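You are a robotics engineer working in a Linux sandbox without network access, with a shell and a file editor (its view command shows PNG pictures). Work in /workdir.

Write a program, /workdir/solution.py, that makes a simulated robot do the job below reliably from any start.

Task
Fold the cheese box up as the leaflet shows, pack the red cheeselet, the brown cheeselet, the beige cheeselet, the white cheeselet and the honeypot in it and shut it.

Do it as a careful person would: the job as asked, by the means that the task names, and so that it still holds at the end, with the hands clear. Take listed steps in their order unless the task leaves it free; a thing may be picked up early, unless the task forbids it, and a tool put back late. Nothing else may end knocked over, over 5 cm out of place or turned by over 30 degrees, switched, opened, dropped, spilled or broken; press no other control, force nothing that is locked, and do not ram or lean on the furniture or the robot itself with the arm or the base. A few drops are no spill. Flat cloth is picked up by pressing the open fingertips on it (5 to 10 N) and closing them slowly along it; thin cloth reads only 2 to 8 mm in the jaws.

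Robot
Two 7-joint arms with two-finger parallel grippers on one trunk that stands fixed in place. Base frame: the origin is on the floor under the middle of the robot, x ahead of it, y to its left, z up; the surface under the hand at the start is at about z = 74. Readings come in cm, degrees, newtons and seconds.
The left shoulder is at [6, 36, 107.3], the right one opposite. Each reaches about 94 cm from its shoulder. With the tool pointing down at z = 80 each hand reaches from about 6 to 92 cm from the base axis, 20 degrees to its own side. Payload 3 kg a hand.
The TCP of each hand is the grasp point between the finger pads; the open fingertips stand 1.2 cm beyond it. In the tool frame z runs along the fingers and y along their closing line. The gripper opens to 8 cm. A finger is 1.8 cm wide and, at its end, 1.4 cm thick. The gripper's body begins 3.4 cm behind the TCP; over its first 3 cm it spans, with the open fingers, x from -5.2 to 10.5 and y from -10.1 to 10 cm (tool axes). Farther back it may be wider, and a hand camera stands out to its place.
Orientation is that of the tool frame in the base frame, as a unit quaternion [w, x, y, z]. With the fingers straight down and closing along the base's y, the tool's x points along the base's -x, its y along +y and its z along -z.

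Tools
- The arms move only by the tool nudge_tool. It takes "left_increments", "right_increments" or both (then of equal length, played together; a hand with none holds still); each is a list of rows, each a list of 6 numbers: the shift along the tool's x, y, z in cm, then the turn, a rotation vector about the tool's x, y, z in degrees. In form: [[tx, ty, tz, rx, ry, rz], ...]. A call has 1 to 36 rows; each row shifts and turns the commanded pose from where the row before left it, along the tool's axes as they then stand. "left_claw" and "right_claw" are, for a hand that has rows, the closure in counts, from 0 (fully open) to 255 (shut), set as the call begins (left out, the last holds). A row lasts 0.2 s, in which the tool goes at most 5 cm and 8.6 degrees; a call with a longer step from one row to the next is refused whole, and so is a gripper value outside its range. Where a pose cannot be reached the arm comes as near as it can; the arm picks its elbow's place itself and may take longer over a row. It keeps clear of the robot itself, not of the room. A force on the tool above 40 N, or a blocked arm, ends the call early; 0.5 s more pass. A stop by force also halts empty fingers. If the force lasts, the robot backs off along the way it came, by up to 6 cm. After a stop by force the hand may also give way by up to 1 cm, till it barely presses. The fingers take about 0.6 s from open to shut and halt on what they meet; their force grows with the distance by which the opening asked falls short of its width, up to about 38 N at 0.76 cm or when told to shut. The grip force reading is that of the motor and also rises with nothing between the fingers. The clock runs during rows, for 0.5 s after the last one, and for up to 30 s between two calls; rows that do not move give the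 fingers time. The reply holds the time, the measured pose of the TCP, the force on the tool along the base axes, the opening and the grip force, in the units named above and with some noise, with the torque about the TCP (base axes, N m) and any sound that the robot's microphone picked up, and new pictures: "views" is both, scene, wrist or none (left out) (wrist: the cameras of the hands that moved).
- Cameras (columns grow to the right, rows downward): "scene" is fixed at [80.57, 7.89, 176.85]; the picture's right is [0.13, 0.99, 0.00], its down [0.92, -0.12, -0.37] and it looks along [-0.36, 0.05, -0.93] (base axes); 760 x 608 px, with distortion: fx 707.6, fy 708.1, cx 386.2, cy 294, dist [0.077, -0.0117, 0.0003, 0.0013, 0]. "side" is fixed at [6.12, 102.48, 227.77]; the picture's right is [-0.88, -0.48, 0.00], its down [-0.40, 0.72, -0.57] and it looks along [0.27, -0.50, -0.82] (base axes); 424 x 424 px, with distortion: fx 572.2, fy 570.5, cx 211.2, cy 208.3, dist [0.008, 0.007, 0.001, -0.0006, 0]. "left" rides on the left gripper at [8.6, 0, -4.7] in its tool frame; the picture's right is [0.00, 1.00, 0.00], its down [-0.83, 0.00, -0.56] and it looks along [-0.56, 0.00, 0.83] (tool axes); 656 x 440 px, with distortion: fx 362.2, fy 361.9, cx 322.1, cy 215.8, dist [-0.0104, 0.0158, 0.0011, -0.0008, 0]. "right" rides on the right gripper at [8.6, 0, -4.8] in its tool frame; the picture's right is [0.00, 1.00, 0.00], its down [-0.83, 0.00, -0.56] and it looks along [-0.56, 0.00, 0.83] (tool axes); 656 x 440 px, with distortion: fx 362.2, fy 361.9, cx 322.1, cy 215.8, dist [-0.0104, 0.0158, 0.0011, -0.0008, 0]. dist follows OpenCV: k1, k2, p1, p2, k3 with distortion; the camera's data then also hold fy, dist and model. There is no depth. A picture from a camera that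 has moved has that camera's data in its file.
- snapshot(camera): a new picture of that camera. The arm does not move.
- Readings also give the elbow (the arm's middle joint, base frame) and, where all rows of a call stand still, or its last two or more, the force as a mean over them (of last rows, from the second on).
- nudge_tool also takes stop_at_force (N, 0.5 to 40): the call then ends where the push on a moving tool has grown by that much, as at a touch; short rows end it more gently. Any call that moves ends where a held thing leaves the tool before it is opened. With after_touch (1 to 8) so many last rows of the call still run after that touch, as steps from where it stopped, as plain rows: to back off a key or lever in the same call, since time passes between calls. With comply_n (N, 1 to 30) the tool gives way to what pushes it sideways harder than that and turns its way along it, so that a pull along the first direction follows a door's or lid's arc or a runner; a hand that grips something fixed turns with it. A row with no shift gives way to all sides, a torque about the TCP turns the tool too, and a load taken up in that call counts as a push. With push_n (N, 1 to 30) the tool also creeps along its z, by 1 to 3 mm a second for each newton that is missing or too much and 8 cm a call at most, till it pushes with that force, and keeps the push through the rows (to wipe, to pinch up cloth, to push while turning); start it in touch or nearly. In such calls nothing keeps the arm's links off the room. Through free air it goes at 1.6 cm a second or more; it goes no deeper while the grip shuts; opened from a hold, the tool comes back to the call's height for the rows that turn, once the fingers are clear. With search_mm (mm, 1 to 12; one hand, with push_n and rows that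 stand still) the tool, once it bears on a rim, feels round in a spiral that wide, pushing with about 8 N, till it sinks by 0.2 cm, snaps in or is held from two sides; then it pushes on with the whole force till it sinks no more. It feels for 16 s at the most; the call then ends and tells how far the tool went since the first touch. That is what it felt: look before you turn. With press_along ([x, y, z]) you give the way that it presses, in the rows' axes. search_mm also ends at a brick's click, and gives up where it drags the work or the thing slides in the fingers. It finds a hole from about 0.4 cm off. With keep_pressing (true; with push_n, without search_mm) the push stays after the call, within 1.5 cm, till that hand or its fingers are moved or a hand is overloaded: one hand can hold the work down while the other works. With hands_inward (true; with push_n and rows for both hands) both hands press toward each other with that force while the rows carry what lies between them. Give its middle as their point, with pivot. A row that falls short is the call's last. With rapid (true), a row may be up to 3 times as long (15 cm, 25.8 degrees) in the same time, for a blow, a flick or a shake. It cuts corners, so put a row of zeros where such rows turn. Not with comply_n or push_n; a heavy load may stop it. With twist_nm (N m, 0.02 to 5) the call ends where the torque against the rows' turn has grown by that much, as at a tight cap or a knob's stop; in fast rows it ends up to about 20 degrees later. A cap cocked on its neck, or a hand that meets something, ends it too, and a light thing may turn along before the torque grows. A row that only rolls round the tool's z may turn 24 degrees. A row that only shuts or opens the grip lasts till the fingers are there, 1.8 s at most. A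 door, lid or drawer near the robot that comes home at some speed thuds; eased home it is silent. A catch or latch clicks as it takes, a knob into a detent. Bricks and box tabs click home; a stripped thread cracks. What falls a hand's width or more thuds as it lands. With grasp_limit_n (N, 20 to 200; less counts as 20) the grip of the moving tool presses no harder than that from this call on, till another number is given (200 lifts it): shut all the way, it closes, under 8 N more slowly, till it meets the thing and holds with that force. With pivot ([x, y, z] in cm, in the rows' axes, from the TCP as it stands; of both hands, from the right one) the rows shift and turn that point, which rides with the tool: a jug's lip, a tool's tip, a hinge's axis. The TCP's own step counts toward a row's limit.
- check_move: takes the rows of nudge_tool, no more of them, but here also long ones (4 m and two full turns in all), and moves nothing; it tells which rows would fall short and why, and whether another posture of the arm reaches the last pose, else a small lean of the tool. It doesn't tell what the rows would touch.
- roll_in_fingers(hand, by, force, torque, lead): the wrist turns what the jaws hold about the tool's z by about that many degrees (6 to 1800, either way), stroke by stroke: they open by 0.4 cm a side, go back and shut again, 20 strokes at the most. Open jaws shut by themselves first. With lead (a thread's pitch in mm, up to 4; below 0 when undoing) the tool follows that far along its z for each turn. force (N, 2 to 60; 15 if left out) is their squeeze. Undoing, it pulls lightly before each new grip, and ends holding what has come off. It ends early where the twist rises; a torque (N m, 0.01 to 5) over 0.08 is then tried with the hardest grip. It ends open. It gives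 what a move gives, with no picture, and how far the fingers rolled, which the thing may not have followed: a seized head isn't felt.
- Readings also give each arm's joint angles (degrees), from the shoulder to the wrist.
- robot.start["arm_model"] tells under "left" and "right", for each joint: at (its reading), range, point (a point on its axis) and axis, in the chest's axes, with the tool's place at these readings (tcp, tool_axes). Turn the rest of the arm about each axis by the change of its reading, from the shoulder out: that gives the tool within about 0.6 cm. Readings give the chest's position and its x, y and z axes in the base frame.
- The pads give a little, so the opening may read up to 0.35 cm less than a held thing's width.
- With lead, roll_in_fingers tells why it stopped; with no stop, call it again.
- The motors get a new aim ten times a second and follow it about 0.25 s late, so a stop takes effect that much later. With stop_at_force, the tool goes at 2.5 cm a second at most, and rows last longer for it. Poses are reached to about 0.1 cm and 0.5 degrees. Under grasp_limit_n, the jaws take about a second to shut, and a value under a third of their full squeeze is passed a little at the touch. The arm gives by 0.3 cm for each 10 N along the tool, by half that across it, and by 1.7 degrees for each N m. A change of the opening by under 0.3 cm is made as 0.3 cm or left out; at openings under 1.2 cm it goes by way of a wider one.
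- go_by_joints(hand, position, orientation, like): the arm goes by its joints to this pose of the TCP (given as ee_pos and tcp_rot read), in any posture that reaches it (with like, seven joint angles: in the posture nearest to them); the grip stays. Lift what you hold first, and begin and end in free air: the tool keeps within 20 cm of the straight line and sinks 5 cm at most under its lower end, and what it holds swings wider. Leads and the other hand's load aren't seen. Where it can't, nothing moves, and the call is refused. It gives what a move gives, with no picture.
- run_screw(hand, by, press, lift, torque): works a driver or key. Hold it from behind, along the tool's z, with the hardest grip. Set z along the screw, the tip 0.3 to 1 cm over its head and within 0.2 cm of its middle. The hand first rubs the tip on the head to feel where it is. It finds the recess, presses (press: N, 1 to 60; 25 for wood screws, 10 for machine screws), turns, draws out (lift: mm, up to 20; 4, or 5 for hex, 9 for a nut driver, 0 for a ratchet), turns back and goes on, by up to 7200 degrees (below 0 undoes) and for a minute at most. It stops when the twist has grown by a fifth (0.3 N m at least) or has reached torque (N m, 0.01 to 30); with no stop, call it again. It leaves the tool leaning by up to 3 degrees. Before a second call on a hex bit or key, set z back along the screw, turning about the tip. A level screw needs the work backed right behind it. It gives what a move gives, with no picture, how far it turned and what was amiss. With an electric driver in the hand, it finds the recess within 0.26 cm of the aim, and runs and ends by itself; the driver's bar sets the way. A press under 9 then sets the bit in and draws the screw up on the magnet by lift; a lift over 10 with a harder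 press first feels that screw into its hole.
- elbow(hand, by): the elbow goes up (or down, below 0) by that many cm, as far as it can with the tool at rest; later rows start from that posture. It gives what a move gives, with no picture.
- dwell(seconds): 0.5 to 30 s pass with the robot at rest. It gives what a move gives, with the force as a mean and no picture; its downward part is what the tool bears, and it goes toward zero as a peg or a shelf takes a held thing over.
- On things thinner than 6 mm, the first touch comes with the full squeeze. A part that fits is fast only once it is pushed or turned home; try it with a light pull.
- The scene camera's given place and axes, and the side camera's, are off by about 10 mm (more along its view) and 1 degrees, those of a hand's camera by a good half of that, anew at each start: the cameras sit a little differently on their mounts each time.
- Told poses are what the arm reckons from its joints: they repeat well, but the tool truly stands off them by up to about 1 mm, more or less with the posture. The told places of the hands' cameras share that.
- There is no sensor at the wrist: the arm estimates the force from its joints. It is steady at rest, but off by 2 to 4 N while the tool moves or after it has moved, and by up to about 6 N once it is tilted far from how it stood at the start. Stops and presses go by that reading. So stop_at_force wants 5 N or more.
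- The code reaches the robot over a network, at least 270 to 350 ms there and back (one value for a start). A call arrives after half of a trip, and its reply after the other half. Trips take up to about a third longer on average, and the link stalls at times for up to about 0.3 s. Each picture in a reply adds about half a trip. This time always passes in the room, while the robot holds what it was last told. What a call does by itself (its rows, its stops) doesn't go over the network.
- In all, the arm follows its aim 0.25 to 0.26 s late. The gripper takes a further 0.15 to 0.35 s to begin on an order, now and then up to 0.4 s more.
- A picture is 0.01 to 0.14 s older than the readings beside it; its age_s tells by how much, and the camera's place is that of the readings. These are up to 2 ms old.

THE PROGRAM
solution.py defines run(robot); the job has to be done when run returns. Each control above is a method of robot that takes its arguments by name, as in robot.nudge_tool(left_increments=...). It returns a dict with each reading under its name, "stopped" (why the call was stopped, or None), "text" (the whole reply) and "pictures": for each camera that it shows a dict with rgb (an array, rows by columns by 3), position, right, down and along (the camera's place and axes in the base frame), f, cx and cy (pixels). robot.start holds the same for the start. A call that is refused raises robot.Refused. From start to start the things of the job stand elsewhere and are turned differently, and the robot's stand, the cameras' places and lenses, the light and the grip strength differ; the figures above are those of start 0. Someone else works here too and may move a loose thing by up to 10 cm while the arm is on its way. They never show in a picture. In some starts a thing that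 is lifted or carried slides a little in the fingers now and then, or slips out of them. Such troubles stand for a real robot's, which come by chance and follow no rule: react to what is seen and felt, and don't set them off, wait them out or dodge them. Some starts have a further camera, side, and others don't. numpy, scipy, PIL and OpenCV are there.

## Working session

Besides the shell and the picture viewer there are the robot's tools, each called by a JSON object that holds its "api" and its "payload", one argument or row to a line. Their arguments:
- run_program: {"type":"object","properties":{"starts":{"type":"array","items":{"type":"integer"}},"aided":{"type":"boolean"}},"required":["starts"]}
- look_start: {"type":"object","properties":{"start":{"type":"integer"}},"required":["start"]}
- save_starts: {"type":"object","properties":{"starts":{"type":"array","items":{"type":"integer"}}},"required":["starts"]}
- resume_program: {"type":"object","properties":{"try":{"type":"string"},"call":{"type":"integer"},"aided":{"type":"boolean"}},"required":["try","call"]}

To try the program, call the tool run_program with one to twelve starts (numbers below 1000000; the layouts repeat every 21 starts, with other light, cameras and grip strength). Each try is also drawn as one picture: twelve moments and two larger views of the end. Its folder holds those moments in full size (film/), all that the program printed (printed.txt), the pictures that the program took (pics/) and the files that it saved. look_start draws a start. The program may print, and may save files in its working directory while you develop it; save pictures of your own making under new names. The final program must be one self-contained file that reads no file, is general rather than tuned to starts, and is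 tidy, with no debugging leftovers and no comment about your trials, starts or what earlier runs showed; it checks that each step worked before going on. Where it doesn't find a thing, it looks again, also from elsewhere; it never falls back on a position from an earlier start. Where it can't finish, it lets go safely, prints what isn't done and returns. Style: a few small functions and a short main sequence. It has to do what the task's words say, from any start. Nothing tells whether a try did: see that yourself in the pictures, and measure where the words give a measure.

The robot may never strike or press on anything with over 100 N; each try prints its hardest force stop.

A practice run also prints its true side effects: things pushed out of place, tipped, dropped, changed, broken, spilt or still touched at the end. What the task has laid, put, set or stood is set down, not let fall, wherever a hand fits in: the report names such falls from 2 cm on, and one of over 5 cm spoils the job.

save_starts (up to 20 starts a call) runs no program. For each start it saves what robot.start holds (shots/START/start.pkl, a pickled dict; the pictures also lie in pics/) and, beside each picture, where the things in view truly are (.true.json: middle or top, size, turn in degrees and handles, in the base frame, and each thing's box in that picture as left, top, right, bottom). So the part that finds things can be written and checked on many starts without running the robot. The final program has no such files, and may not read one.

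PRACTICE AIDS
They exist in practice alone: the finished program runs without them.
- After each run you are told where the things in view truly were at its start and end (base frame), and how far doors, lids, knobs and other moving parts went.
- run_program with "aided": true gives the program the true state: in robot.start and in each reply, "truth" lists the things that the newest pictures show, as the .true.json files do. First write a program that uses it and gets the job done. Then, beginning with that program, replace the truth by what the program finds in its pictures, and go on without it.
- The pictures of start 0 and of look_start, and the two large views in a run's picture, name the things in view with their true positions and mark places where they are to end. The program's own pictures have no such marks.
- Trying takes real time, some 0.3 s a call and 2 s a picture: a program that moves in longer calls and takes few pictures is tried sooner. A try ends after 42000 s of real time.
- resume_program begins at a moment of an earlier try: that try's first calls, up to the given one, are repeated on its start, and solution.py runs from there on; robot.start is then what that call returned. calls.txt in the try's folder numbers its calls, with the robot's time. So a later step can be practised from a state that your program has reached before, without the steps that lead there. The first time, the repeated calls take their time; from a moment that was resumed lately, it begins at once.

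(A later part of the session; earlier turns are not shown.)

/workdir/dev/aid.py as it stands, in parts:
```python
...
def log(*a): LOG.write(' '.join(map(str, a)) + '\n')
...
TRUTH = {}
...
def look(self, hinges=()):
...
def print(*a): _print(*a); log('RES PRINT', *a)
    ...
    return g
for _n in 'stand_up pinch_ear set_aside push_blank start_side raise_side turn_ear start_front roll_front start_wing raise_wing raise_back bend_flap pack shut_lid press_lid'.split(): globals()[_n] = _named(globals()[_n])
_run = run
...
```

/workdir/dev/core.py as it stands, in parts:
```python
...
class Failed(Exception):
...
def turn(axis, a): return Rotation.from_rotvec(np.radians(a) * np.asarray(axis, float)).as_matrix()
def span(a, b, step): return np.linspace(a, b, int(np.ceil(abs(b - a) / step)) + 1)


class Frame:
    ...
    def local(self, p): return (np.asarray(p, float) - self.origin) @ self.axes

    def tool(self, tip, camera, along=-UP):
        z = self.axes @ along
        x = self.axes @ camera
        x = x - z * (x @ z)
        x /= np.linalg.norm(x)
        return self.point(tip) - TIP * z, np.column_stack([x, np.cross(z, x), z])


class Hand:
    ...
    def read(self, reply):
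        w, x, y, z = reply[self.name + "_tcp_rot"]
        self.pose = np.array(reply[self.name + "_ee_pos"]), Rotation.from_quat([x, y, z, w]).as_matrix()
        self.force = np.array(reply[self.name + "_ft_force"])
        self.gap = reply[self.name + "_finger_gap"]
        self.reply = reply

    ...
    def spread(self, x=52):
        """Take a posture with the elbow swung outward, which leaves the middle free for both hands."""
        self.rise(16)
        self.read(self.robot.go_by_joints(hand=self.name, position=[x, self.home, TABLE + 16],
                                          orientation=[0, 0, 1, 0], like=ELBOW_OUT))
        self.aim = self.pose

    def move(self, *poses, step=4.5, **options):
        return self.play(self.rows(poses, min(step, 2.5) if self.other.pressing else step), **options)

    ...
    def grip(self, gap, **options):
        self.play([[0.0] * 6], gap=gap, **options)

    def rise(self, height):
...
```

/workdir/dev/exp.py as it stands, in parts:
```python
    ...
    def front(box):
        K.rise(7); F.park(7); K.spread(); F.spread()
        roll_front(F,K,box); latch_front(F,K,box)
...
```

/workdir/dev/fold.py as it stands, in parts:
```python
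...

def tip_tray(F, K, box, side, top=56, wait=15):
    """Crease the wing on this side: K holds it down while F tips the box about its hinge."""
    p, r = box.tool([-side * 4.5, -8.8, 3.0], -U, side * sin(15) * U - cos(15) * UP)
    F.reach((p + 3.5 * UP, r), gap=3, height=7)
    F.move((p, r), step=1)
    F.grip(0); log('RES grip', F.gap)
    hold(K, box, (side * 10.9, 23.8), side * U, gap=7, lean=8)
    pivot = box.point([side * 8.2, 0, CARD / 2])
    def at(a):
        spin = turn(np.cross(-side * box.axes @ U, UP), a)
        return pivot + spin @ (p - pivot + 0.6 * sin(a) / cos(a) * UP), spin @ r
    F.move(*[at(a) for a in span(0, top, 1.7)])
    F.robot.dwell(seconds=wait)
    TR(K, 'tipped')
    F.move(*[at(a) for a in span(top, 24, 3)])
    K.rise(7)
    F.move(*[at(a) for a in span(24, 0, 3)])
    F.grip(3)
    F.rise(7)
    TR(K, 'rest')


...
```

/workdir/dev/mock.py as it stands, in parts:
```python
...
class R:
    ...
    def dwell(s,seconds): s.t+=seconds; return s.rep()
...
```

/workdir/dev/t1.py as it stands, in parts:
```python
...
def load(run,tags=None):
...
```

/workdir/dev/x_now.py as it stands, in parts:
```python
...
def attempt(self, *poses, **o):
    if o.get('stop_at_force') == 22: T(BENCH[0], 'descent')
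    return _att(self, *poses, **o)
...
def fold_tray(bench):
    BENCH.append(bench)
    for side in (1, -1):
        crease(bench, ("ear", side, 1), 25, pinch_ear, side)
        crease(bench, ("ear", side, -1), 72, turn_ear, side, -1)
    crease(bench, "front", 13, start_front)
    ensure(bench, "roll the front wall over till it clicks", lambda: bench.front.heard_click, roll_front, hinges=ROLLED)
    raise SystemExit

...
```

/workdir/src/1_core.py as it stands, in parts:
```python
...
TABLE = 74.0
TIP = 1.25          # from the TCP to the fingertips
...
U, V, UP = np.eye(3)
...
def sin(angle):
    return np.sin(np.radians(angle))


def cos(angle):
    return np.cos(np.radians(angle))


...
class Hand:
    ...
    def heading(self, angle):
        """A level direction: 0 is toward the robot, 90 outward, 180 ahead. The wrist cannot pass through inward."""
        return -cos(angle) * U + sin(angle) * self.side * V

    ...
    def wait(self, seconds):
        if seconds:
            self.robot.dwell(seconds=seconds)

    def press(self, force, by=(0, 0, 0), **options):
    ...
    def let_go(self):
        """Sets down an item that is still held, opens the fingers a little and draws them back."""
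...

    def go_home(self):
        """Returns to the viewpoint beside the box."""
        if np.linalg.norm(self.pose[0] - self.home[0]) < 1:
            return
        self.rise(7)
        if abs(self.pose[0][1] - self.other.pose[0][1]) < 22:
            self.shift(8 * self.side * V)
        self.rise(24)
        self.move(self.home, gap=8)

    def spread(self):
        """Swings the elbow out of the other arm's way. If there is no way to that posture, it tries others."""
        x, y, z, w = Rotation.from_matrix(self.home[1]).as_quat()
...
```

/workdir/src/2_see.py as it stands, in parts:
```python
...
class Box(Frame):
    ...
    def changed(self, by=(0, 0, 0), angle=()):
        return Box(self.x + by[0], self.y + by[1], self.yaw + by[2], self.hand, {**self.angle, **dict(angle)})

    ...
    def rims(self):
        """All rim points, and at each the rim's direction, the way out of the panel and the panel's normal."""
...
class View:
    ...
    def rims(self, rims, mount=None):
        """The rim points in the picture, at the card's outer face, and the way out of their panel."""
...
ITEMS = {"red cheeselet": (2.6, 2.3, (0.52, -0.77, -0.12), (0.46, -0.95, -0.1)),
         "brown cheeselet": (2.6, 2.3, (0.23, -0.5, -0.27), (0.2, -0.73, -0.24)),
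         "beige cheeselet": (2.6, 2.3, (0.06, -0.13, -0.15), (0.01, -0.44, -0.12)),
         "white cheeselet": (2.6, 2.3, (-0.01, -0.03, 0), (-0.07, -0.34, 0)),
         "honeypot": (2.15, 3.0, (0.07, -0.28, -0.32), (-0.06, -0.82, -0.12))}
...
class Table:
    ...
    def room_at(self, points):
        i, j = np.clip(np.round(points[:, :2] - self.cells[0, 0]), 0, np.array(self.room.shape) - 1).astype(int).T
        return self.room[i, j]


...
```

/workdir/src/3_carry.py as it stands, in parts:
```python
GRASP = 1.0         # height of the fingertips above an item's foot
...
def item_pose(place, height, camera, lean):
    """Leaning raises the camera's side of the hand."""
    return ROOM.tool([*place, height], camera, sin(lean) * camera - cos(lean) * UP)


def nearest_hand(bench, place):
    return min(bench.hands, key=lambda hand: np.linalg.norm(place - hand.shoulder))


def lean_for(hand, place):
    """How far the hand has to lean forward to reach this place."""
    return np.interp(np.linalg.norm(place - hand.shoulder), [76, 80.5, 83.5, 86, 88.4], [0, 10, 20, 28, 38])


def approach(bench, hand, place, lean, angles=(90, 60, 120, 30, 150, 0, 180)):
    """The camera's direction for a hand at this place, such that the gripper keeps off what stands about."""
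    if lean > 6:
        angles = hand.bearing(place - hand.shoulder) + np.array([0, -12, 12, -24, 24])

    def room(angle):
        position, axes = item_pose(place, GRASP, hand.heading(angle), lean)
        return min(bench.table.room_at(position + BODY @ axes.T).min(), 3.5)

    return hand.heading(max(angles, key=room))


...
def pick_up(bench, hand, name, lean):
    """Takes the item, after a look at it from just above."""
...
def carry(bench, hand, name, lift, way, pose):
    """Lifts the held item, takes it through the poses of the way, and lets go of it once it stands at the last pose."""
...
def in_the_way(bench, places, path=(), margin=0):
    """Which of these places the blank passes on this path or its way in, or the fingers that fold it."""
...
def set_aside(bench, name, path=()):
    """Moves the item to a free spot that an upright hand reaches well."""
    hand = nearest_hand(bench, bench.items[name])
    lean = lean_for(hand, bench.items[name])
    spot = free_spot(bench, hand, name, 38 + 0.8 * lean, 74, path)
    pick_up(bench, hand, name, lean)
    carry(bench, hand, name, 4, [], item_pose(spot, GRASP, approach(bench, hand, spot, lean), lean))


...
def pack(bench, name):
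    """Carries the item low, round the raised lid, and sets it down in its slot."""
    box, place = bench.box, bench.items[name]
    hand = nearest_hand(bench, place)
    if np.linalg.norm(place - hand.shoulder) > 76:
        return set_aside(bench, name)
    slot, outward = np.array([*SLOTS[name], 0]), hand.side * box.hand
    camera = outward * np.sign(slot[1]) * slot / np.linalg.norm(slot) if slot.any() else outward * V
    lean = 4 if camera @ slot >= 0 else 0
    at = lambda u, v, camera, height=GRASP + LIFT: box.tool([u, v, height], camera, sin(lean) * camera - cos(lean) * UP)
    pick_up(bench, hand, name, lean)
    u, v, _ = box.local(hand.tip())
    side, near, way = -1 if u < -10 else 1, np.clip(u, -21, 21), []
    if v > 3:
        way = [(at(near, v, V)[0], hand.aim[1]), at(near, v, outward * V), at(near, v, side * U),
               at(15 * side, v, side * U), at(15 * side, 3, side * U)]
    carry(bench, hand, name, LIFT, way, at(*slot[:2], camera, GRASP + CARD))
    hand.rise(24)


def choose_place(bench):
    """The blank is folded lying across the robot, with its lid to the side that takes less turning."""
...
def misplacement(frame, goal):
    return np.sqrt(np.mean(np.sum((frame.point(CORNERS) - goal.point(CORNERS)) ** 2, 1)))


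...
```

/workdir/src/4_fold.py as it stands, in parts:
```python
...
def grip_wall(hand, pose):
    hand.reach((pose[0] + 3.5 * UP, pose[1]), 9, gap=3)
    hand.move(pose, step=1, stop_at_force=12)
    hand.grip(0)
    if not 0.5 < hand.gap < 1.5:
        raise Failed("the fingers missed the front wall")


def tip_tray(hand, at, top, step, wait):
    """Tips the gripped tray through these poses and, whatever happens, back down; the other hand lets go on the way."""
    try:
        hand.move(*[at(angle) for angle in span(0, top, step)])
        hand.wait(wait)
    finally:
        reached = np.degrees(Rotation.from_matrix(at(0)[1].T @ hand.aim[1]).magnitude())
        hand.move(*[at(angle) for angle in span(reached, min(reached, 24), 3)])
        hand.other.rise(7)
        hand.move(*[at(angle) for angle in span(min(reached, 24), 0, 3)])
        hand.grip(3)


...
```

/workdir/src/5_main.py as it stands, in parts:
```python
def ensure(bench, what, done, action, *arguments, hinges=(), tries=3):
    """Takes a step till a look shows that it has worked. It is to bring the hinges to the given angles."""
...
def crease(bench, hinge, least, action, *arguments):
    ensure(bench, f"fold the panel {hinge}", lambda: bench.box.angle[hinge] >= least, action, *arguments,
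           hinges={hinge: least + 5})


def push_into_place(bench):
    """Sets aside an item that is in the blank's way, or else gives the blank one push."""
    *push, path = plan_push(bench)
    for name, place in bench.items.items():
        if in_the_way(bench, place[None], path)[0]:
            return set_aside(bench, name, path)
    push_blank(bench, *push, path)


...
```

```bash
cd /workdir && rm -rf src_100 && cp -r src src_100 && python3 - <<'E'
import glob
def sub(pat, a, b):
    f=glob.glob('src/'+pat+'*')[0]; s=open(f).read(); assert s.count(a)==1,(pat,a,s.count(a)); open(f,'w').write(s.replace(a,b))
sub('1_', """            self.robot.dwell(seconds=seconds)
""", """            self.read(self.robot.dwell(seconds=seconds))
""")
sub('2_', """    def go_home(self):
        for hand in sorted(self.hands, key=lambda hand: hand.pressing):
            hand.go_home()
        for hand in self.hands:
            hand.spread()
""", """    def go_home(self):
        \"\"\"An arm that is blocked steps toward its viewpoint, and goes on after the other one.\"\"\"
        for attempts_left, hand in product((2, 1, 0), sorted(self.hands, key=lambda hand: hand.pressing)):
            try:
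                hand.go_home()
            except Failed:
                if not attempts_left:
                    raise
                hand.attempt((hand.aim[0] + np.clip(hand.home[0] - hand.aim[0], -6, 6) * U, hand.aim[1]), step=1.5)
        for hand in self.hands:
            hand.spread()
""")
sub('4_', """    \"\"\"Tips the gripped tray through these poses and, whatever happens, back down; the other hand lets go on the way.\"\"\"
    try:
        hand.move(*[at(angle) for angle in span(0, top, step)])
        hand.wait(wait)
    finally:
        reached = np.degrees(Rotation.from_matrix(at(0)[1].T @ hand.aim[1]).magnitude())
        hand.move(*[at(angle) for angle in span(reached, min(reached, 24), 3)])
        hand.other.rise(7)
        hand.move(*[at(angle) for angle in span(min(reached, 24), 0, 3)])
        hand.grip(3)
""", """    \"\"\"Tips the gripped tray through these poses and back down; the other hand lets go on the way.\"\"\"
    tipped = hand.attempt(*[at(angle) for angle in span(0, top, step)])
    hand.wait(wait * tipped)
    if hand.gap < 0.5:
        raise Failed("the tray slipped out")
    reached = np.degrees(Rotation.from_matrix(at(0)[1].T @ hand.aim[1]).magnitude())
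    hand.move(*[at(angle) for angle in span(reached, min(reached, 24), 3)])
    hand.other.rise(7)
    hand.move(*[at(angle) for angle in span(min(reached, 24), 0, 3)])
    hand.grip(3)
""")
sub('4_', """def tip_tray(""", """def slide_tray(bench, place):
    at = lambda frame, height: frame.tool([0, -8.8, height], -U)
    grip_wall(bench.front, at(bench.box, 3))
    bench.front.move(at(bench.box, 3.1), at(place, 3.1), step=0.5, stop_at_force=12)
    bench.front.grip(3)


def tip_tray(""")
sub('5_', """def push_into_place(""", """def slide(bench, x):
    place = bench.goal.changed((x - bench.goal.x, 0, 0))
    ensure(bench, "slide the tray", lambda: misplacement(bench.box, place) < 2, slide_tray, place)


def push_into_place(""")
sub('5_', """    for side in (1, -1):
        crease(bench, ("wing", side), 12, start_wing, side)
    for side in (1, -1):
        crease(bench, ("wing", side), 45, raise_wing, side, 125, 0)
        crease(bench, ("wing", side), 85, raise_wing, side, 165, 5)
""", """    \"\"\"The wings are creased while the table bears the lid, the near one with the box well away from the shoulders.\"\"\"
    for side, x in ((1, bench.goal.x), (-1, max(bench.goal.x, 56))):
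        slide(bench, x)
        crease(bench, ("wing", side), 12, start_wing, side)
        crease(bench, ("wing", side), 45, raise_wing, side, 125, 0)
        crease(bench, ("wing", side), 85, raise_wing, side, 165, 5)
    slide(bench, bench.goal.x)
""")
sub('3_', """    \"\"\"How far the hand has to lean forward to reach this place.\"\"\"
    return np.interp(np.linalg.norm(place - hand.shoulder), [76, 80.5, 83.5, 86, 88.4], [0, 10, 20, 28, 38])
""", """    \"\"\"How far the hand has to lean away from its shoulder to reach this place.\"\"\"
    return np.interp(np.linalg.norm(place - hand.shoulder), [29, 35, 76, 80.5, 83.5, 86, 88.4], [-16, 0, 0, 10, 20, 28, 38])
""")
sub('3_', """    if lean > 6:
""", """    if lean > 6 or lean < 0:
""")
sub('3_', """38 + 0.8 * lean, 74, path)""", """38 + 0.8 * max(lean, 0), 74, path)""")
sub('3_', """    if np.linalg.norm(place - hand.shoulder) > 76:
        return set_aside""", """    if lean_for(hand, place):
        return set_aside""")
sub('3_', """    side, near, way = -1 if u < -10 else 1, np.clip(u, -21, 21), []
    if v > 3:
        way = [(at(near, v, V)[0], hand.aim[1]), at(near, v, outward * V), at(near, v, side * U),
               at(15 * side, v, side * U), at(15 * side, 3, side * U)]
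""", """    side, way = -1 if u < -10 and v < 35 else 1, []
    if v > 3:
        u = side * np.clip(side * u, 15, 21)
        way = [(at(u, v, V)[0], hand.aim[1]), at(u, v, outward * V), at(u, v, side * U),
               at(15 * side, v, side * U), at(15 * side, 3, side * U)]
""")
E
sed -i "s/for _n in 'stand_up /for _n in 'slide_tray stand_up /" dev/aid.py
grep -n "RES >" runs/100_start75/log.txt | tail -12; grep "RES look" runs/100_start84/log.txt | tail -8 | cut -c1-100; cat dev/x_now.py | head -40
```

```text
328:RES > turn_ear -1 -1
347:RES > start_front
372:RES > start_front
397:RES > roll_front
441:RES > turn_ear -1 1
461:RES > turn_ear 1 1
481:RES > start_wing 1
504:RES > start_wing -1
527:RES > raise_wing 1 125 0
548:RES > raise_wing 1 165 5
571:RES > raise_wing -1 125 0
592:RES > raise_wing -1 165 5
RES look #401 t1023 [48.  -4.4 -0.8] err [-0.   0.1  0.2]  FR=19 e--=96(-5) e+-=95(-4) 
RES look #447 t1131 [48.1 -4.3 -0.8] err [0.1 0.1 0.2]  FR=89 TO=91(+7) IN=88 s-~89 e--=90(-12) s+~9
RES look #469 t1194 [48.  -4.2 -0.8] err [0.  0.2 0.2]  e-+~96 
RES look #490 t1249 [48.  -4.3 -0.8] err [0.  0.1 0.2]  e++~98 
RES look #515 t1327 [48.1 -3.9 -0.3] err [ 0.1  0.1 -0.3]  w+=21(-3) 
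RES look #540 t1401 [47.8 -3.7 -0.1] err [ 0.   0.1 -0.1]  w-=20(-3) w+=21(-3) 
RES look #561 t1454 [48.1 -3.7  2.3] err [0.  0.1 0.3]  FL=1(-2) w-=20 w+=52 
RES look #583 t1514 [48.2 -3.7  2.9] err [-0.   0.1 -0.1]  FL=1 w+=92 


def T(bench, tag):
    hand = bench.front
    r = bench.robot.r.snapshot(camera='scene'); bench.robot.n += 1
    S = {t['name']: t for t in r['truth']}
    keys = ['front', 'top', 'inner', ('side', -1), ('side', 1), ('ear', -1, -1), ('ear', 1, -1)]
    for cam in (hand.name, hand.other.name):
        if any(tname(k, bench.box.hand) not in S for k in keys):
            r = bench.robot.r.snapshot(camera=cam); bench.robot.n += 1
            S.update({t['name']: t for t in r['truth']})
    b = S.get('cheese box', {})
    log('RES T', tag, 'tip', FR[0].local(hand.tip()), 'F', (hand.force @ FR[0].axes).round(0), 'g%.2f' % hand.gap, 'box', FR[0].local(b['centre']).round(1)[:2] if b else '', b.get('tilt') or '',
        ' '.join('%s=%.0f' % (short(k), S[tname(k, bench.box.hand)]['now']) for k in keys if tname(k, bench.box.hand) in S), 'CLICK' if hand.heard_click else '')


BENCH = []
_latch = latch_front
def latch_front(hand, box):
    T(BENCH[0], 'down')
    _latch(hand, box)
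    T(BENCH[0], 'open')
_att = Hand.attempt
def attempt(self, *poses, **o):
    if o.get('stop_at_force') == 22: T(BENCH[0], 'descent')
    return _att(self, *poses, **o)
Hand.attempt = attempt
_ft = fold_tray
def fold_tray(bench):
    BENCH.append(bench)
    for side in (1, -1):
        crease(bench, ("ear", side, 1), 25, pinch_ear, side)
        crease(bench, ("ear", side, -1), 72, turn_ear, side, -1)
    crease(bench, "front", 13, start_front)
    ensure(bench, "roll the front wall over till it clicks", lambda: bench.front.heard_click, roll_front, hinges=ROLLED)
    raise SystemExit

_run2 = run
def run(robot):
    try: _run2(robot)
```

```bash
cd /workdir && cat > dev/x_near.py <<'E'


def lay_out(bench):
    choose_place(bench)
    for name, r, ang in (('white cheeselet', 31, 25), ('honeypot', 27, 0), ('brown cheeselet', 29, 40), ('beige cheeselet', 25, 10)):
        hand = nearest_hand(bench, bench.items[name])
        spot = hand.shoulder + r * np.array([cos(ang), hand.side * sin(ang)])
        if spot[0] < bench.table.edge + 3 or np.linalg.norm(bench.items[name] - hand.shoulder) > 76 or in_the_way(bench, spot[None], margin=-5)[0] and np.abs(bench.box.local([*spot, 0])[0]) < 18:
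            log('RES skip', name); continue
        try:
            pick_up(bench, hand, name, -16)
            carry(bench, hand, name, 5, [], item_pose(spot, GRASP, approach(bench, hand, spot, -16), -16))
        except Failed as e:
            log('RES setup failed', name, e); bench.let_go()
        bench.go_home(); bench.look({})
        log('RES near', name, r, np.linalg.norm(bench.items[name] - hand.shoulder).round(1), np.linalg.norm(np.array(TRUTH[name]['centre'][:2]) - hand.shoulder).round(1))
        ensure(bench, 'aside', lambda: not lean_for(hand, bench.items[name]), set_aside, name)
        log('RES done', name, np.linalg.norm(np.array(TRUTH[name]['centre'][:2]) - hand.shoulder).round(1))
    raise Failed('end of experiment')
E
dev/build aid dev/x_near.py
```

```text
(no output)
```

{"api": "run_program", "payload": {
  "starts": [0,5,9],
  "aided": true
}}

```text
start 0: the program ran to its end; ended at 260 s after 117 calls; force stops 0; side effects: none; picture: runs/101_start0/film.png
truly, at the start (base frame, cm): cheese box middle [51.2, 13.1, 74.1], turned 37.0 degrees; red cheeselet middle [65.5, 31.3, 75.2], turned 130.0 degrees; cheese box inside top [51.1, 13.2, 74.3], turned 37.0 degrees; brown cheeselet middle [47.5, 51.7, 75.2], turned -116.0 degrees; beige cheeselet middle [68.5, 39.9, 75.2], turned 14.0 degrees; white cheeselet middle [49.5, -19.8, 75.2], turned 89.0 degrees; honeypot middle [64.0, -20.4, 75.5], turned 170.0 degrees; cheese box right lid wing middle [45.5, 37.6, 74.1], turned to 0.0 degrees (shut 90.0, open 0.0); cheese box right back ear middle [53.1, 29.0, 74.1], turned to 0.0 degrees (shut 90.0, open 0.0); cheese box left front ear middle [49.3, -3.0, 74.1], turned to -0.0 degrees (shut 90.0, open 0.0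); cheese box inner wall middle [61.5, -0.7, 74.1], turned to 0.0 degrees (shut 90.0, open 0.0); cheese box wall top middle [59.8, 1.5, 74.1], turned to -0.0 degrees (shut 90.0, open 0.0); cheese box lid middle [37.6, 31.3, 74.1], turned to 0.0 degrees (shut 90.0, open 0.0); cheese box front wall middle [58.2, 3.8, 74.1], turned to -0.0 degrees (shut 90.0, open 0.0); cheese box lid flap middle [31.2, 39.8, 74.1], turned to 0.0 degrees (shut 90.0, open 0.0); cheese box back wall middle [44.2, 22.4, 74.1], turned to -0.0 degrees (shut 90.0, open 0.0)
truly, at the end (base frame, cm): cheese box middle [51.2, 13.1, 74.1], turned 37.0 degrees; red cheeselet middle [65.5, 31.3, 75.2], turned 130.0 degrees; cheese box inside top [51.1, 13.2, 74.3], turned 37.0 degrees; brown cheeselet middle [41.1, 57.0, 75.2], turned -105.0 degrees; beige cheeselet middle [68.5, 39.9, 75.2], turned 14.0 degrees; white cheeselet middle [40.0, -53.1, 75.2], turned 45.0 degrees; honeypot middle [64.0, -20.4, 75.5], turned 170.0 degrees; cheese box right lid wing middle [45.5, 37.6, 74.1], turned to 0.0 degrees (shut 90.0, open 0.0); cheese box right back ear middle [53.1, 29.0, 74.1], turned to 0.0 degrees (shut 90.0, open 0.0); cheese box lid middle [37.6, 31.3, 74.1], turned to 0.0 degrees (shut 90.0, open 0.0); cheese box back wall middle [44.2, 22.4, 74.1], turned to -0.0 degrees (shut 90.0, open 0.0); cheese box lid flap middle [31.2, 39.8, 74.1], turned to 0.0 degrees (shut 90.0, open 0.0); cheese box right side middle [60.1, 19.7, 74.1], turned to 0.0 degrees (shut 90.0, open 0.0); cheese box left lid wing middle [29.3, 25.5, 74.1], turned to 0.0 degrees (shut 90.0, open 0.0); cheese box left back ear middle [35.4, 15.7, 74.1], turned to 0.0 degrees (shut 90.0, open 0.0); cheese box left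 side middle [42.3, 6.4, 74.1], turned to 0.0 degrees (shut 90.0, open 0.0)
truly, parts that move: cheese box right lid wing turns from 90 (shut) to 0 (open) degrees: 0 at the start, 0 to 0 on the way, 0 at the end; cheese box right back ear turns from 90 (shut) to 0 (open) degrees: 0 at the start, 0 to 0 on the way, 0 at the end; cheese box left front ear turns from 90 (shut) to 0 (open) degrees: -0 at the start, -0 to -0 on the way, -0 at the end; cheese box inner wall turns from 90 (shut) to 0 (open) degrees: 0 at the start, 0 to 0 on the way, 0 at the end; cheese box wall top turns from 90 (shut) to 0 (open) degrees: -0 at the start, -0 to -0 on the way, -0 at the end; cheese box lid turns from 90 (shut) to 0 (open) degrees: 0 at the start, 0 to 0 on the way, 0 at the end; cheese box front wall turns from 90 (shut) to 0 (open) degrees: -0 at the start, -0 to -0 on the way, -0 at the end; cheese box lid flap turns from 90 (shut) to 0 (open) degrees: 0 at the start, 0 to 0 on the way, 0 at the end
To aside: the fingers missed the white cheeselet.
To aside: the white cheeselet is no longer where it was.
Stopped: end of experiment. Not done: lay out the blank, fold the tray, fold the lid, pack the box, shut the box.

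start 5: the program ran to its end; ended at 127 s after 60 calls; force stops 0; side effects: none; picture: runs/101_start5/film.png
truly, at the start (base frame, cm): cheese box middle [63.0, -3.7, 74.1], turned -179.0 degrees; red cheeselet middle [56.8, 29.2, 75.2], turned -138.0 degrees; cheese box inside top [63.0, -3.8, 74.3], turned -179.0 degrees; brown cheeselet middle [33.9, 11.8, 75.2], turned 2.0 degrees; beige cheeselet middle [65.9, 27.2, 75.2], turned -57.0 degrees; white cheeselet middle [49.4, -39.4, 75.2], turned -7.0 degrees; honeypot middle [36.3, -44.1, 75.5], turned 122.0 degrees; cheese box right lid wing middle [53.4, -26.9, 74.1], turned to 0.0 degrees (shut 90.0, open 0.0); cheese box inner wall middle [62.7, 13.5, 74.1], turned to 0.0 degrees (shut 90.0, open 0.0); cheese box right back ear middle [52.2, -15.5, 74.1], turned to 0.0 degrees (shut 90.0, open 0.0); cheese box wall top middle [62.7, 10.8, 74.1], turned to -0.0 degrees (shut 90.0, open 0.0); cheese box right front ear middle [51.7, 7.9, 74.1], turned to -0.0 degrees (shut 90.0, open 0.0); cheese box front wall middle [62.8, 8.0, 74.1], turned to -0.0 degrees (shut 90.0, open 0.0); cheese box lid middle [63.5, -26.4, 74.1], turned to 0.0 degrees (shut 90.0, open 0.0); cheese box back wall middle [63.3, -15.3, 74.1], turned to -0.0 degrees (shut 90.0, open 0.0); cheese box right side middle [51.9, -3.9, 74.1], turned to 0.0 degrees (shut 90.0, open 0.0)
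truly, at the end (base frame, cm): cheese box middle [63.0, -3.7, 74.1], turned -179.0 degrees; red cheeselet middle [56.8, 29.2, 75.2], turned -138.0 degrees; cheese box inside top [63.0, -3.8, 74.3], turned -179.0 degrees; brown cheeselet middle [33.9, 11.8, 75.2], turned 2.0 degrees; beige cheeselet middle [65.9, 27.2, 75.2], turned -57.0 degrees; white cheeselet middle [34.0, -49.0, 75.2], turned -27.0 degrees; honeypot middle [36.7, -43.5, 75.5], turned 123.0 degrees; cheese box right lid wing middle [53.4, -26.9, 74.1], turned to 0.0 degrees (shut 90.0, open 0.0); cheese box lid flap middle [63.7, -37.0, 74.1], turned to 0.0 degrees (shut 90.0, open 0.0); cheese box lid middle [63.5, -26.4, 74.1], turned to 0.0 degrees (shut 90.0, open 0.0); cheese box right back ear middle [52.2, -15.5, 74.1], turned to 0.0 degrees (shut 90.0, open 0.0); cheese box back wall middle [63.3, -15.3, 74.1], turned to -0.0 degrees (shut 90.0, open 0.0); cheese box left lid wing middle [73.6, -26.5, 74.1], turned to 0.0 degrees (shut 90.0, open 0.0); cheese box inner wall middle [62.7, 13.5, 74.1], turned to 0.0 degrees (shut 90.0, open 0.0); cheese box wall top middle [62.7, 10.8, 74.1], turned to -0.0 degrees (shut 90.0, open 0.0); cheese box right front ear middle [51.7, 7.9, 74.1], turned to -0.0 degrees (shut 90.0, open 0.0)
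truly, parts that move: cheese box right lid wing turns from 90 (shut) to 0 (open) degrees: 0 at the start, 0 to 0 on the way, 0 at the end; cheese box inner wall turns from 90 (shut) to 0 (open) degrees: 0 at the start, 0 to 0 on the way, 0 at the end; cheese box right back ear turns from 90 (shut) to 0 (open) degrees: 0 at the start, 0 to 0 on the way, 0 at the end; cheese box wall top turns from 90 (shut) to 0 (open) degrees: -0 at the start, -0 to -0 on the way, -0 at the end; cheese box right front ear turns from 90 (shut) to 0 (open) degrees: -0 at the start, -0 to -0 on the way, -0 at the end; cheese box front wall turns from 90 (shut) to 0 (open) degrees: -0 at the start, -0 to -0 on the way, -0 at the end; cheese box lid turns from 90 (shut) to 0 (open) degrees: 0 at the start, 0 to 0 on the way, 0 at the end; cheese box back wall turns from 90 (shut) to 0 (open) degrees: -0 at the start, -0 to -0 on the way, -0 at the end
To aside: the fingers did not get down beside the white cheeselet.
To aside: the fingers did not get down beside the white cheeselet.
To aside: the fingers did not get down beside the white cheeselet.
Stopped: could not aside. Not done: lay out the blank, fold the tray, fold the lid, pack the box, shut the box.

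start 9: the program ran to its end; ended at 375 s after 166 calls; force stops 0; side effects: none; picture: runs/101_start9/film.png
truly, at the start (base frame, cm): cheese box middle [69.8, 7.5, 74.1], turned 177.0 degrees; red cheeselet middle [64.4, 46.1, 75.2], turned 86.0 degrees; cheese box inside top [69.8, 7.3, 74.3], turned 177.0 degrees; brown cheeselet middle [42.3, 34.5, 75.2], turned 144.0 degrees; beige cheeselet middle [39.8, 22.3, 75.2], turned 50.0 degrees; white cheeselet middle [43.8, -35.2, 75.2], turned -174.0 degrees; honeypot middle [59.9, -29.4, 75.5], turned 56.0 degrees; cheese box right front ear middle [59.4, 19.9, 74.1], turned to -0.0 degrees (shut 90.0, open 0.0); cheese box right lid wing middle [58.4, -14.9, 74.1], turned to 0.0 degrees (shut 90.0, open 0.0); cheese box lid middle [68.5, -15.2, 74.1], turned to 0.0 degrees (shut 90.0, open 0.0); cheese box lid flap middle [67.9, -25.8, 74.1], turned to 0.0 degrees (shut 90.0, open 0.0); cheese box inner wall middle [70.7, 24.6, 74.1], turned to 0.0 degrees (shut 90.0, open 0.0); cheese box wall top middle [70.6, 21.9, 74.1], turned to -0.0 degrees (shut 90.0, open 0.0); cheese box right back ear middle [58.1, -3.4, 74.1], turned to 0.0 degrees (shut 90.0, open 0.0); cheese box left lid wing middle [78.6, -16.1, 74.1], turned to 0.0 degrees (shut 90.0, open 0.0); cheese box back wall middle [69.1, -4.1, 74.1], turned to -0.0 degrees (shut 90.0, open 0.0)
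truly, at the end (base frame, cm): cheese box middle [69.8, 7.5, 74.1], turned 177.0 degrees; red cheeselet middle [64.4, 46.1, 75.2], turned 86.0 degrees; cheese box inside top [69.8, 7.3, 74.3], turned 177.0 degrees; brown cheeselet middle [41.0, 55.0, 75.2], turned 174.0 degrees; beige cheeselet middle [43.1, 45.0, 75.2], turned 86.0 degrees; white cheeselet middle [40.9, -51.0, 75.2], turned 169.0 degrees; honeypot middle [44.0, -41.0, 75.5], turned 40.0 degrees; cheese box right front ear middle [59.4, 19.9, 74.1], turned to -0.0 degrees (shut 90.0, open 0.0); cheese box lid flap middle [67.9, -25.8, 74.1], turned to 0.0 degrees (shut 90.0, open 0.0); cheese box right lid wing middle [58.4, -14.9, 74.1], turned to 0.0 degrees (shut 90.0, open 0.0); cheese box inner wall middle [70.7, 24.6, 74.1], turned to 0.0 degrees (shut 90.0, open 0.0); cheese box wall top middle [70.6, 21.9, 74.1], turned to -0.0 degrees (shut 90.0, open 0.0); cheese box front wall middle [70.4, 19.1, 74.1], turned to -0.0 degrees (shut 90.0, open 0.0); cheese box lid middle [68.5, -15.2, 74.1], turned to 0.0 degrees (shut 90.0, open 0.0); cheese box right side middle [58.7, 8.1, 74.1], turned to 0.0 degrees (shut 90.0, open 0.0); cheese box right back ear middle [58.1, -3.4, 74.1], turned to 0.0 degrees (shut 90.0, open 0.0)
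truly, parts that move: cheese box right front ear turns from 90 (shut) to 0 (open) degrees: -0 at the start, -0 to -0 on the way, -0 at the end; cheese box right lid wing turns from 90 (shut) to 0 (open) degrees: 0 at the start, 0 to 0 on the way, 0 at the end; cheese box lid turns from 90 (shut) to 0 (open) degrees: 0 at the start, 0 to 0 on the way, 0 at the end; cheese box lid flap turns from 90 (shut) to 0 (open) degrees: 0 at the start, 0 to 0 on the way, 0 at the end; cheese box inner wall turns from 90 (shut) to 0 (open) degrees: 0 at the start, 0 to 0 on the way, 0 at the end; cheese box wall top turns from 90 (shut) to 0 (open) degrees: -0 at the start, -0 to -0 on the way, -0 at the end; cheese box right back ear turns from 90 (shut) to 0 (open) degrees: 0 at the start, 0 to 0 on the way, 0 at the end; cheese box left lid wing turns from 90 (shut) to 0 (open) degrees: 0 at the start, 0 to 0 on the way, 0 at the end
To aside: the right hand fell short (stopped in row 3 (right hand): the held thing left the tool; the commanded pose is now the measured one).
Stopped: end of experiment. Not done: lay out the blank, fold the tray, fold the lid, pack the box, shut the box.
```

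```bash
cd /workdir && for s in 0 5 9; do echo == $s; grep RES runs/101_start$s/log.txt | cut -c1-170; done; sed -n '28,48p' runs/101_start5/log.txt | cut -c1-210
```

```text
== 0
RES look #33 t74 [51.2 13.1 36.8] err [-0.   0.  -0.2]   
RES near white cheeselet 31 31.0 31.0
RES > set_aside white cheeselet
RES PRINT To aside: the fingers missed the white cheeselet.
RES look #46 t102 [51.2 13.1 36.8] err [-0.   0.  -0.2]   whi[ 6.2 -0.5]
RES > set_aside white cheeselet
RES PRINT To aside: the white cheeselet is no longer where it was.
RES look #54 t119 [51.2 13.1 36.8] err [-0.   0.  -0.2]   
RES > set_aside white cheeselet
RES look #72 t164 [51.2 13.1 36.8] err [-0.   0.  -0.2]   
RES done white cheeselet 38.1
RES setup failed honeypot the fingers did not get down beside the honeypot
RES look #82 t186 [51.2 13.1 36.8] err [-0.   0.  -0.2]   
RES near honeypot 27 59.9 60.1
RES done honeypot 60.1
RES look #100 t224 [51.2 13.1 36.8] err [-0.   0.  -0.2]   
RES near brown cheeselet 29 29.1 29.0
RES > set_aside brown cheeselet
RES look #117 t259 [51.2 13.1 36.8] err [-0.   0.  -0.2]   
RES done brown cheeselet 40.9
RES skip beige cheeselet
RES PRINT Stopped: end of experiment. Not done: lay out the blank, fold the tray, fold the lid, pack the box, shut the box.
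RES END call 117
== 5
RES setup failed white cheeselet the right hand fell short (stopped in row 4 (right hand): the force on the tool changed by as much as was asked; the commanded pose now l
RES look #30 t64 [  62.9   -3.7 -178.6] err [-0.1 -0.   0.4]   
RES near white cheeselet 31 31.1 30.9
RES > set_aside white cheeselet
RES PRINT To aside: the fingers did not get down beside the white cheeselet.
RES look #40 t85 [  62.9   -3.8 -178.6] err [-0.1 -0.1  0.4]   
RES > set_aside white cheeselet
RES PRINT To aside: the fingers did not get down beside the white cheeselet.
RES look #50 t106 [  62.9   -3.7 -178.6] err [-0.1 -0.   0.4]   
RES > set_aside white cheeselet
RES PRINT To aside: the fingers did not get down beside the white cheeselet.
RES look #60 t126 [  62.9   -3.8 -178.6] err [-0.1 -0.1  0.4]   
RES PRINT Stopped: could not aside. Not done: lay out the blank, fold the tray, fold the lid, pack the box, shut the box.
RES END call 60
== 9
RES look #31 t72 [ 69.7   7.4 176.8] err [-0.1 -0.1 -0.2]   
RES near white cheeselet 31 31.1 30.9
RES > set_aside white cheeselet
RES PRINT To aside: the right hand fell short (stopped in row 3 (right hand): the held thing left the tool; the commanded pose is now the measured one).
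RES look #45 t102 [ 69.9   7.4 176.8] err [ 0.1 -0.1 -0.2]   
RES > set_aside white cheeselet
RES look #62 t136 [ 69.7   7.4 176.8] err [-0.1 -0.1 -0.2]  s-=0 
RES done white cheeselet 38.0
RES look #79 t178 [ 69.7   7.5 176.8] err [-0.1 -0.  -0.2]   
RES near honeypot 27 27.3 26.9
RES > set_aside honeypot
RES look #96 t215 [ 69.8   7.4 176.8] err [-0.  -0.1 -0.2]   
RES done honeypot 38.3
RES look #113 t254 [ 69.8   7.4 176.8] err [-0.  -0.1 -0.2]   
RES near brown cheeselet 29 29.0 29.0
RES > set_aside brown cheeselet
RES look #130 t292 [ 69.8   7.5 176.8] err [-0.  -0.  -0.2]   
RES done brown cheeselet 39.8
RES look #148 t334 [ 69.8   7.4 176.8] err [-0.  -0.1 -0.2]   
RES near beige cheeselet 25 25.0 24.9
RES > set_aside beige cheeselet
RES look #166 t374 [ 69.8   7.4 176.8] err [-0.  -0.1 -0.2]   
RES done beige cheeselet 38.2
RES PRINT Stopped: end of experiment. Not done: lay out the blank, fold the tray, fold the lid, pack the box, shut the box.
RES END call 166
#34 t77 R 2 tip [-30.    44.51   4.51] err [-0.08 -0.02  0.01] r0.1 F [-0.2 -0.2  1.5] g8.00/0 q [-122   60   77  157  -79   64 -129] oF [ 0.4 -1.2 -1. ]  
#35 t79 R 8 tip [-29.91  44.52   3.12] err [-0.   -0.01  2.12] r0.1 F [-1.1 -1.2  2.3] g8.00/0 q [-121   61   74  156  -82   63 -128] oF [ 0.8  1.1 -1.1] STOP stopped in row 5 (right hand): the force on the too
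RES PRINT To aside: the fingers did not get down beside the white cheeselet.
#36 t81 R 6 tip [-29.16  45.03   8.  ] err [-0.04  0.11 -0.04] r0.3 F [-0.8  0.3  0.3] g8.00/0 q [-126   60   85  157  -73   67 -131] oF [ 0.5  0.9 -1.4]  
#37 t82 R 4 tip [-29.01  44.92  24.03] err [ 0.11 -0.01  0.01] r0.2 F [-2.4 -0.4  1.2] g8.00/0 q [-136   66  116  153  -50   86 -136] oF [-0.3 -0.8 -0.6]  
#38 t85 R 8 tip [-11.53  28.86  29.81] err [ 0.11 -0.12 -0.19] r0.5 F [-2.6  0.   2.6] g8.00/0 q [-109   29  118  135  -29   63  -64] oF [ 1.1 -1.5 -1.6]  
RES look #40 t85 [  62.9   -3.8 -178.6] err [-0.1 -0.1  0.4]   
RES > set_aside white cheeselet
#41 t95 R 8 tip [-29.62  44.29  22.01] err [-0.03  0.03 -0.01] r0.5 F [-0.7 -0.3  1.4] g8.00/0 q [-136   66  113  156  -52   84 -136] oF [ 0.1 -0.2 -0.9]  
#42 t96 R 3 tip [-29.74  44.36  12.01] err [-0.13  0.09  0.01] r0.6 F [-0.8 -1.7  1.5] g8.00/0 q [-131   60   94  159  -66   71 -133] oF [-0.6 -1.5 -0.9]  
#44 t98 R 2 tip [-29.85  44.62   4.53] err [-0.01  0.06  0.03] r0.5 F [-2.4  0.2  2.7] g8.00/0 q [-121   58   77  157  -78   63 -130] oF [ 0.5 -1.8 -0.8]  
#45 t100 R 8 tip [-29.85  44.65   3.12] err [-0.02  0.1   2.12] r0.1 F [-2.7 -0.5  0.8] g8.00/0 q [-120   59   74  156  -81   62 -129] oF [ 0.2 -1.  -0.1] STOP stopped in row 6 (right hand): the force on the to
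RES PRINT To aside: the fingers did not get down beside the white cheeselet.
#46 t102 R 6 tip [-29.1   45.04   8.04] err [-0.04 -0.02  0.  ] r0.5 F [-1.6 -2.1 -0.8] g8.00/0 q [-125   58   85  157  -72   66 -132] oF [ 0.9 -1.6 -0.3]  
#47 t103 R 4 tip [-28.98  44.9   23.94] err [ 0.07 -0.16 -0.08] r0.5 F [-2.8  0.9 -1.3] g8.00/0 q [-136   64  116  153  -49   86 -137] oF [ 0.7 -0.8 -1.2]  
#48 t106 R 8 tip [-11.46  28.79  29.79] err [ 0.16 -0.18 -0.21] r0.4 F [-0.   0.6 -0.3] g8.00/0 q [-111   27  120  135  -27   62  -65] oF [ 0.3  0.  -1.1]  
RES look #50 t106 [  62.9   -3.7 -178.6] err [-0.1 -0.   0.4]   
RES > set_aside white cheeselet
#51 t115 R 8 tip [-29.74  44.28  22.03] err [-0.13  0.01  0.01] r0.3 F [-0.2 -0.9  2.7] g8.00/0 q [-137   64  114  156  -51   83 -137] oF [ 0.2 -0.2 -0.6]  
#52 t116 R 3 tip [-29.58  44.41  12.  ] err [0.04 0.13 0.  ] r0.4 F [-0.2 -0.   2.8] g8.00/0 q [-131   58   95  159  -65   70 -134] oF [ 0.4 -1.3 -0.5]  
#54 t118 R 2 tip [-29.82  44.62   4.54] err [0.06 0.09 0.04] r0.2 F [-3.3 -0.3  1.8] g8.00/0 q [-121   56   77  157  -77   61 -130] oF [ 0.8 -1.6  0.1]  
```

```bash
cd /workdir && python3 - <<'E'
import glob
def sub(pat, a, b):
    f=glob.glob('src/'+pat+'*')[0]; s=open(f).read(); assert s.count(a)==1,(pat,a,s.count(a)); open(f,'w').write(s.replace(a,b))
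sub('3_', """BODY = np.array([(x, y, z) for x, y in ((-3, 10), (3, 10), (-3, -10), (3, -10), (3, 5), (3, -5), (10.5, 2), (10.5, -2), (-5, 0))
                 for z in (-3.4, -8)])
""", """# Points on the gripper's body and on its open fingertips, in the tool frame.
BODY = np.array([(x, y, z) for x, y in ((-3, 10), (3, 10), (-3, -10), (3, -10), (3, 5), (3, -5), (10.5, 2), (10.5, -2), (-5, 0))
                 for z in (-3.4, -8)] + [(0, 4.7, TIP), (0, -4.7, TIP)])
""")
sub('3_', """
    def room(angle):
        position, axes = item_pose(place, GRASP, hand.heading(angle), lean)
        return min(bench.table.room_at(position + BODY @ axes.T).min(), 3.5)
""", """    things = np.vstack([bench.box.rims()[0], *[(*other, TABLE + 3) + turn(UP, angle) @ U * ITEMS[name][0]
                                                for name, other in bench.items.items() if np.linalg.norm(other - place) > 3
                                                for angle in range(0, 360, 30)]])

    def room(angle):
        position, axes = item_pose(place, GRASP, hand.heading(angle), lean)
        points = position + BODY @ axes.T
        apart = np.linalg.norm(points[:, None, :2] - things[:, :2], axis=-1)
        return min(bench.table.room_at(points).min(), apart[things[:, 2] > points[:, 2:] - 0.3].min(initial=3.5))
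""")
E
sed -n '/^def approach/,/^def hover/p' src/3_carry*; python3 - <<'E'
import pickle,glob,numpy as np,itertools
for f in sorted(glob.glob('/workdir/runs/*/states.pkl')):
    if f.split('/')[3][:3] not in ('081','083','097','100'): continue
    s=pickle.load(open(f,'rb')); ks=[k for k in s if k!='table']
    best=99;bb=99
    for k in ks:
        st=s[k]; bx=st['box']
        if bx[4]['back']<20: continue
        out={n:p for n,p in st['items'].items() if np.hypot(p[0]-bx[0],p[1]-bx[1])>9}
        for a,b in itertools.combinations(out.values(),2): best=min(best,np.linalg.norm(a-b))
    if best<10.5: print(f.split('/')[3],'%.1f'%best,end='; ')
E
```

```text
def approach(bench, hand, place, lean, angles=(90, 60, 120, 30, 150, 0, 180)):
    """The camera's direction for a hand at this place, such that the gripper keeps off what stands about."""
    if lean > 6 or lean < 0:
        angles = hand.bearing(place - hand.shoulder) + np.array([0, -12, 12, -24, 24])
    things = np.vstack([bench.box.rims()[0], *[(*other, TABLE + 3) + turn(UP, angle) @ U * ITEMS[name][0]
                                                for name, other in bench.items.items() if np.linalg.norm(other - place) > 3
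                                                for angle in range(0, 360, 30)]])

    def room(angle):
        position, axes = item_pose(place, GRASP, hand.heading(angle), lean)
        points = position + BODY @ axes.T
        apart = np.linalg.norm(points[:, None, :2] - things[:, :2], axis=-1)
        return min(bench.table.room_at(points).min(), apart[things[:, 2] > points[:, 2:] - 0.3].min(initial=3.5))

    return hand.heading(max(angles, key=room))


def hover(bench, hand, place, camera, lean):
081_start29 10.3; 081_start39 9.6; 083_start43 9.9; 083_start50 10.3; 083_start51 9.5; 083_start53 10.0; 083_start56 10.1; 083_start60 9.4; 097_start64 9.8; 097_start65 10.1; 097_start66 9.9; 097_start68 10.2; 097_start71 10.3; 097_start72 10.1; 097_start73 8.4; 097_start74 9.9; 100_start77 9.9; 100_start81 9.6; 100_start82 9.8; 100_start85 9.9; 100_start86 9.3; 100_start91 9.8; 
```

```bash
cd /workdir && python3 - <<'E'
import glob
def sub(pat, a, b):
    f=glob.glob('src/'+pat+'*')[0]; s=open(f).read(); assert s.count(a)==1,(pat,a,s.count(a)); open(f,'w').write(s.replace(a,b))
sub('3_', """    things = np.vstack([bench.box.rims()[0], *[(*other, TABLE + 3) + turn(UP, angle) @ U * ITEMS[name][0]
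                                                for name, other in bench.items.items() if np.linalg.norm(other - place) > 3
                                                for angle in range(0, 360, 30)]])
""", """    things = np.vstack([bench.box.rims()[0], *[ITEM_TOP + (*other, TABLE) for other in bench.items.values()
                                                if np.linalg.norm(other - place) > 3]])
""")
sub('3_', """        apart = np.linalg.norm(points[:, None, :2] - things[:, :2], axis=-1)
        return min(bench.table.room_at(points).min(), apart[things[:, 2] > points[:, 2:] - 0.3].min(initial=3.5))
""", """        apart = np.linalg.norm(points[:, None, :2] - things[:, :2], axis=-1)[things[:, 2] > points[:, 2:] - 0.3]
        return min(bench.table.room_at(points).min(), 2 * apart.min(initial=1.75))
""")
sub('3_', """# Points on the gripper's body""", """ITEM_TOP = np.array([(2.6 * cos(angle), 2.6 * sin(angle), 3) for angle in range(0, 360, 30)])
# Points on the gripper's body""")
E
dev/build aid
```

```text
(no output)
```

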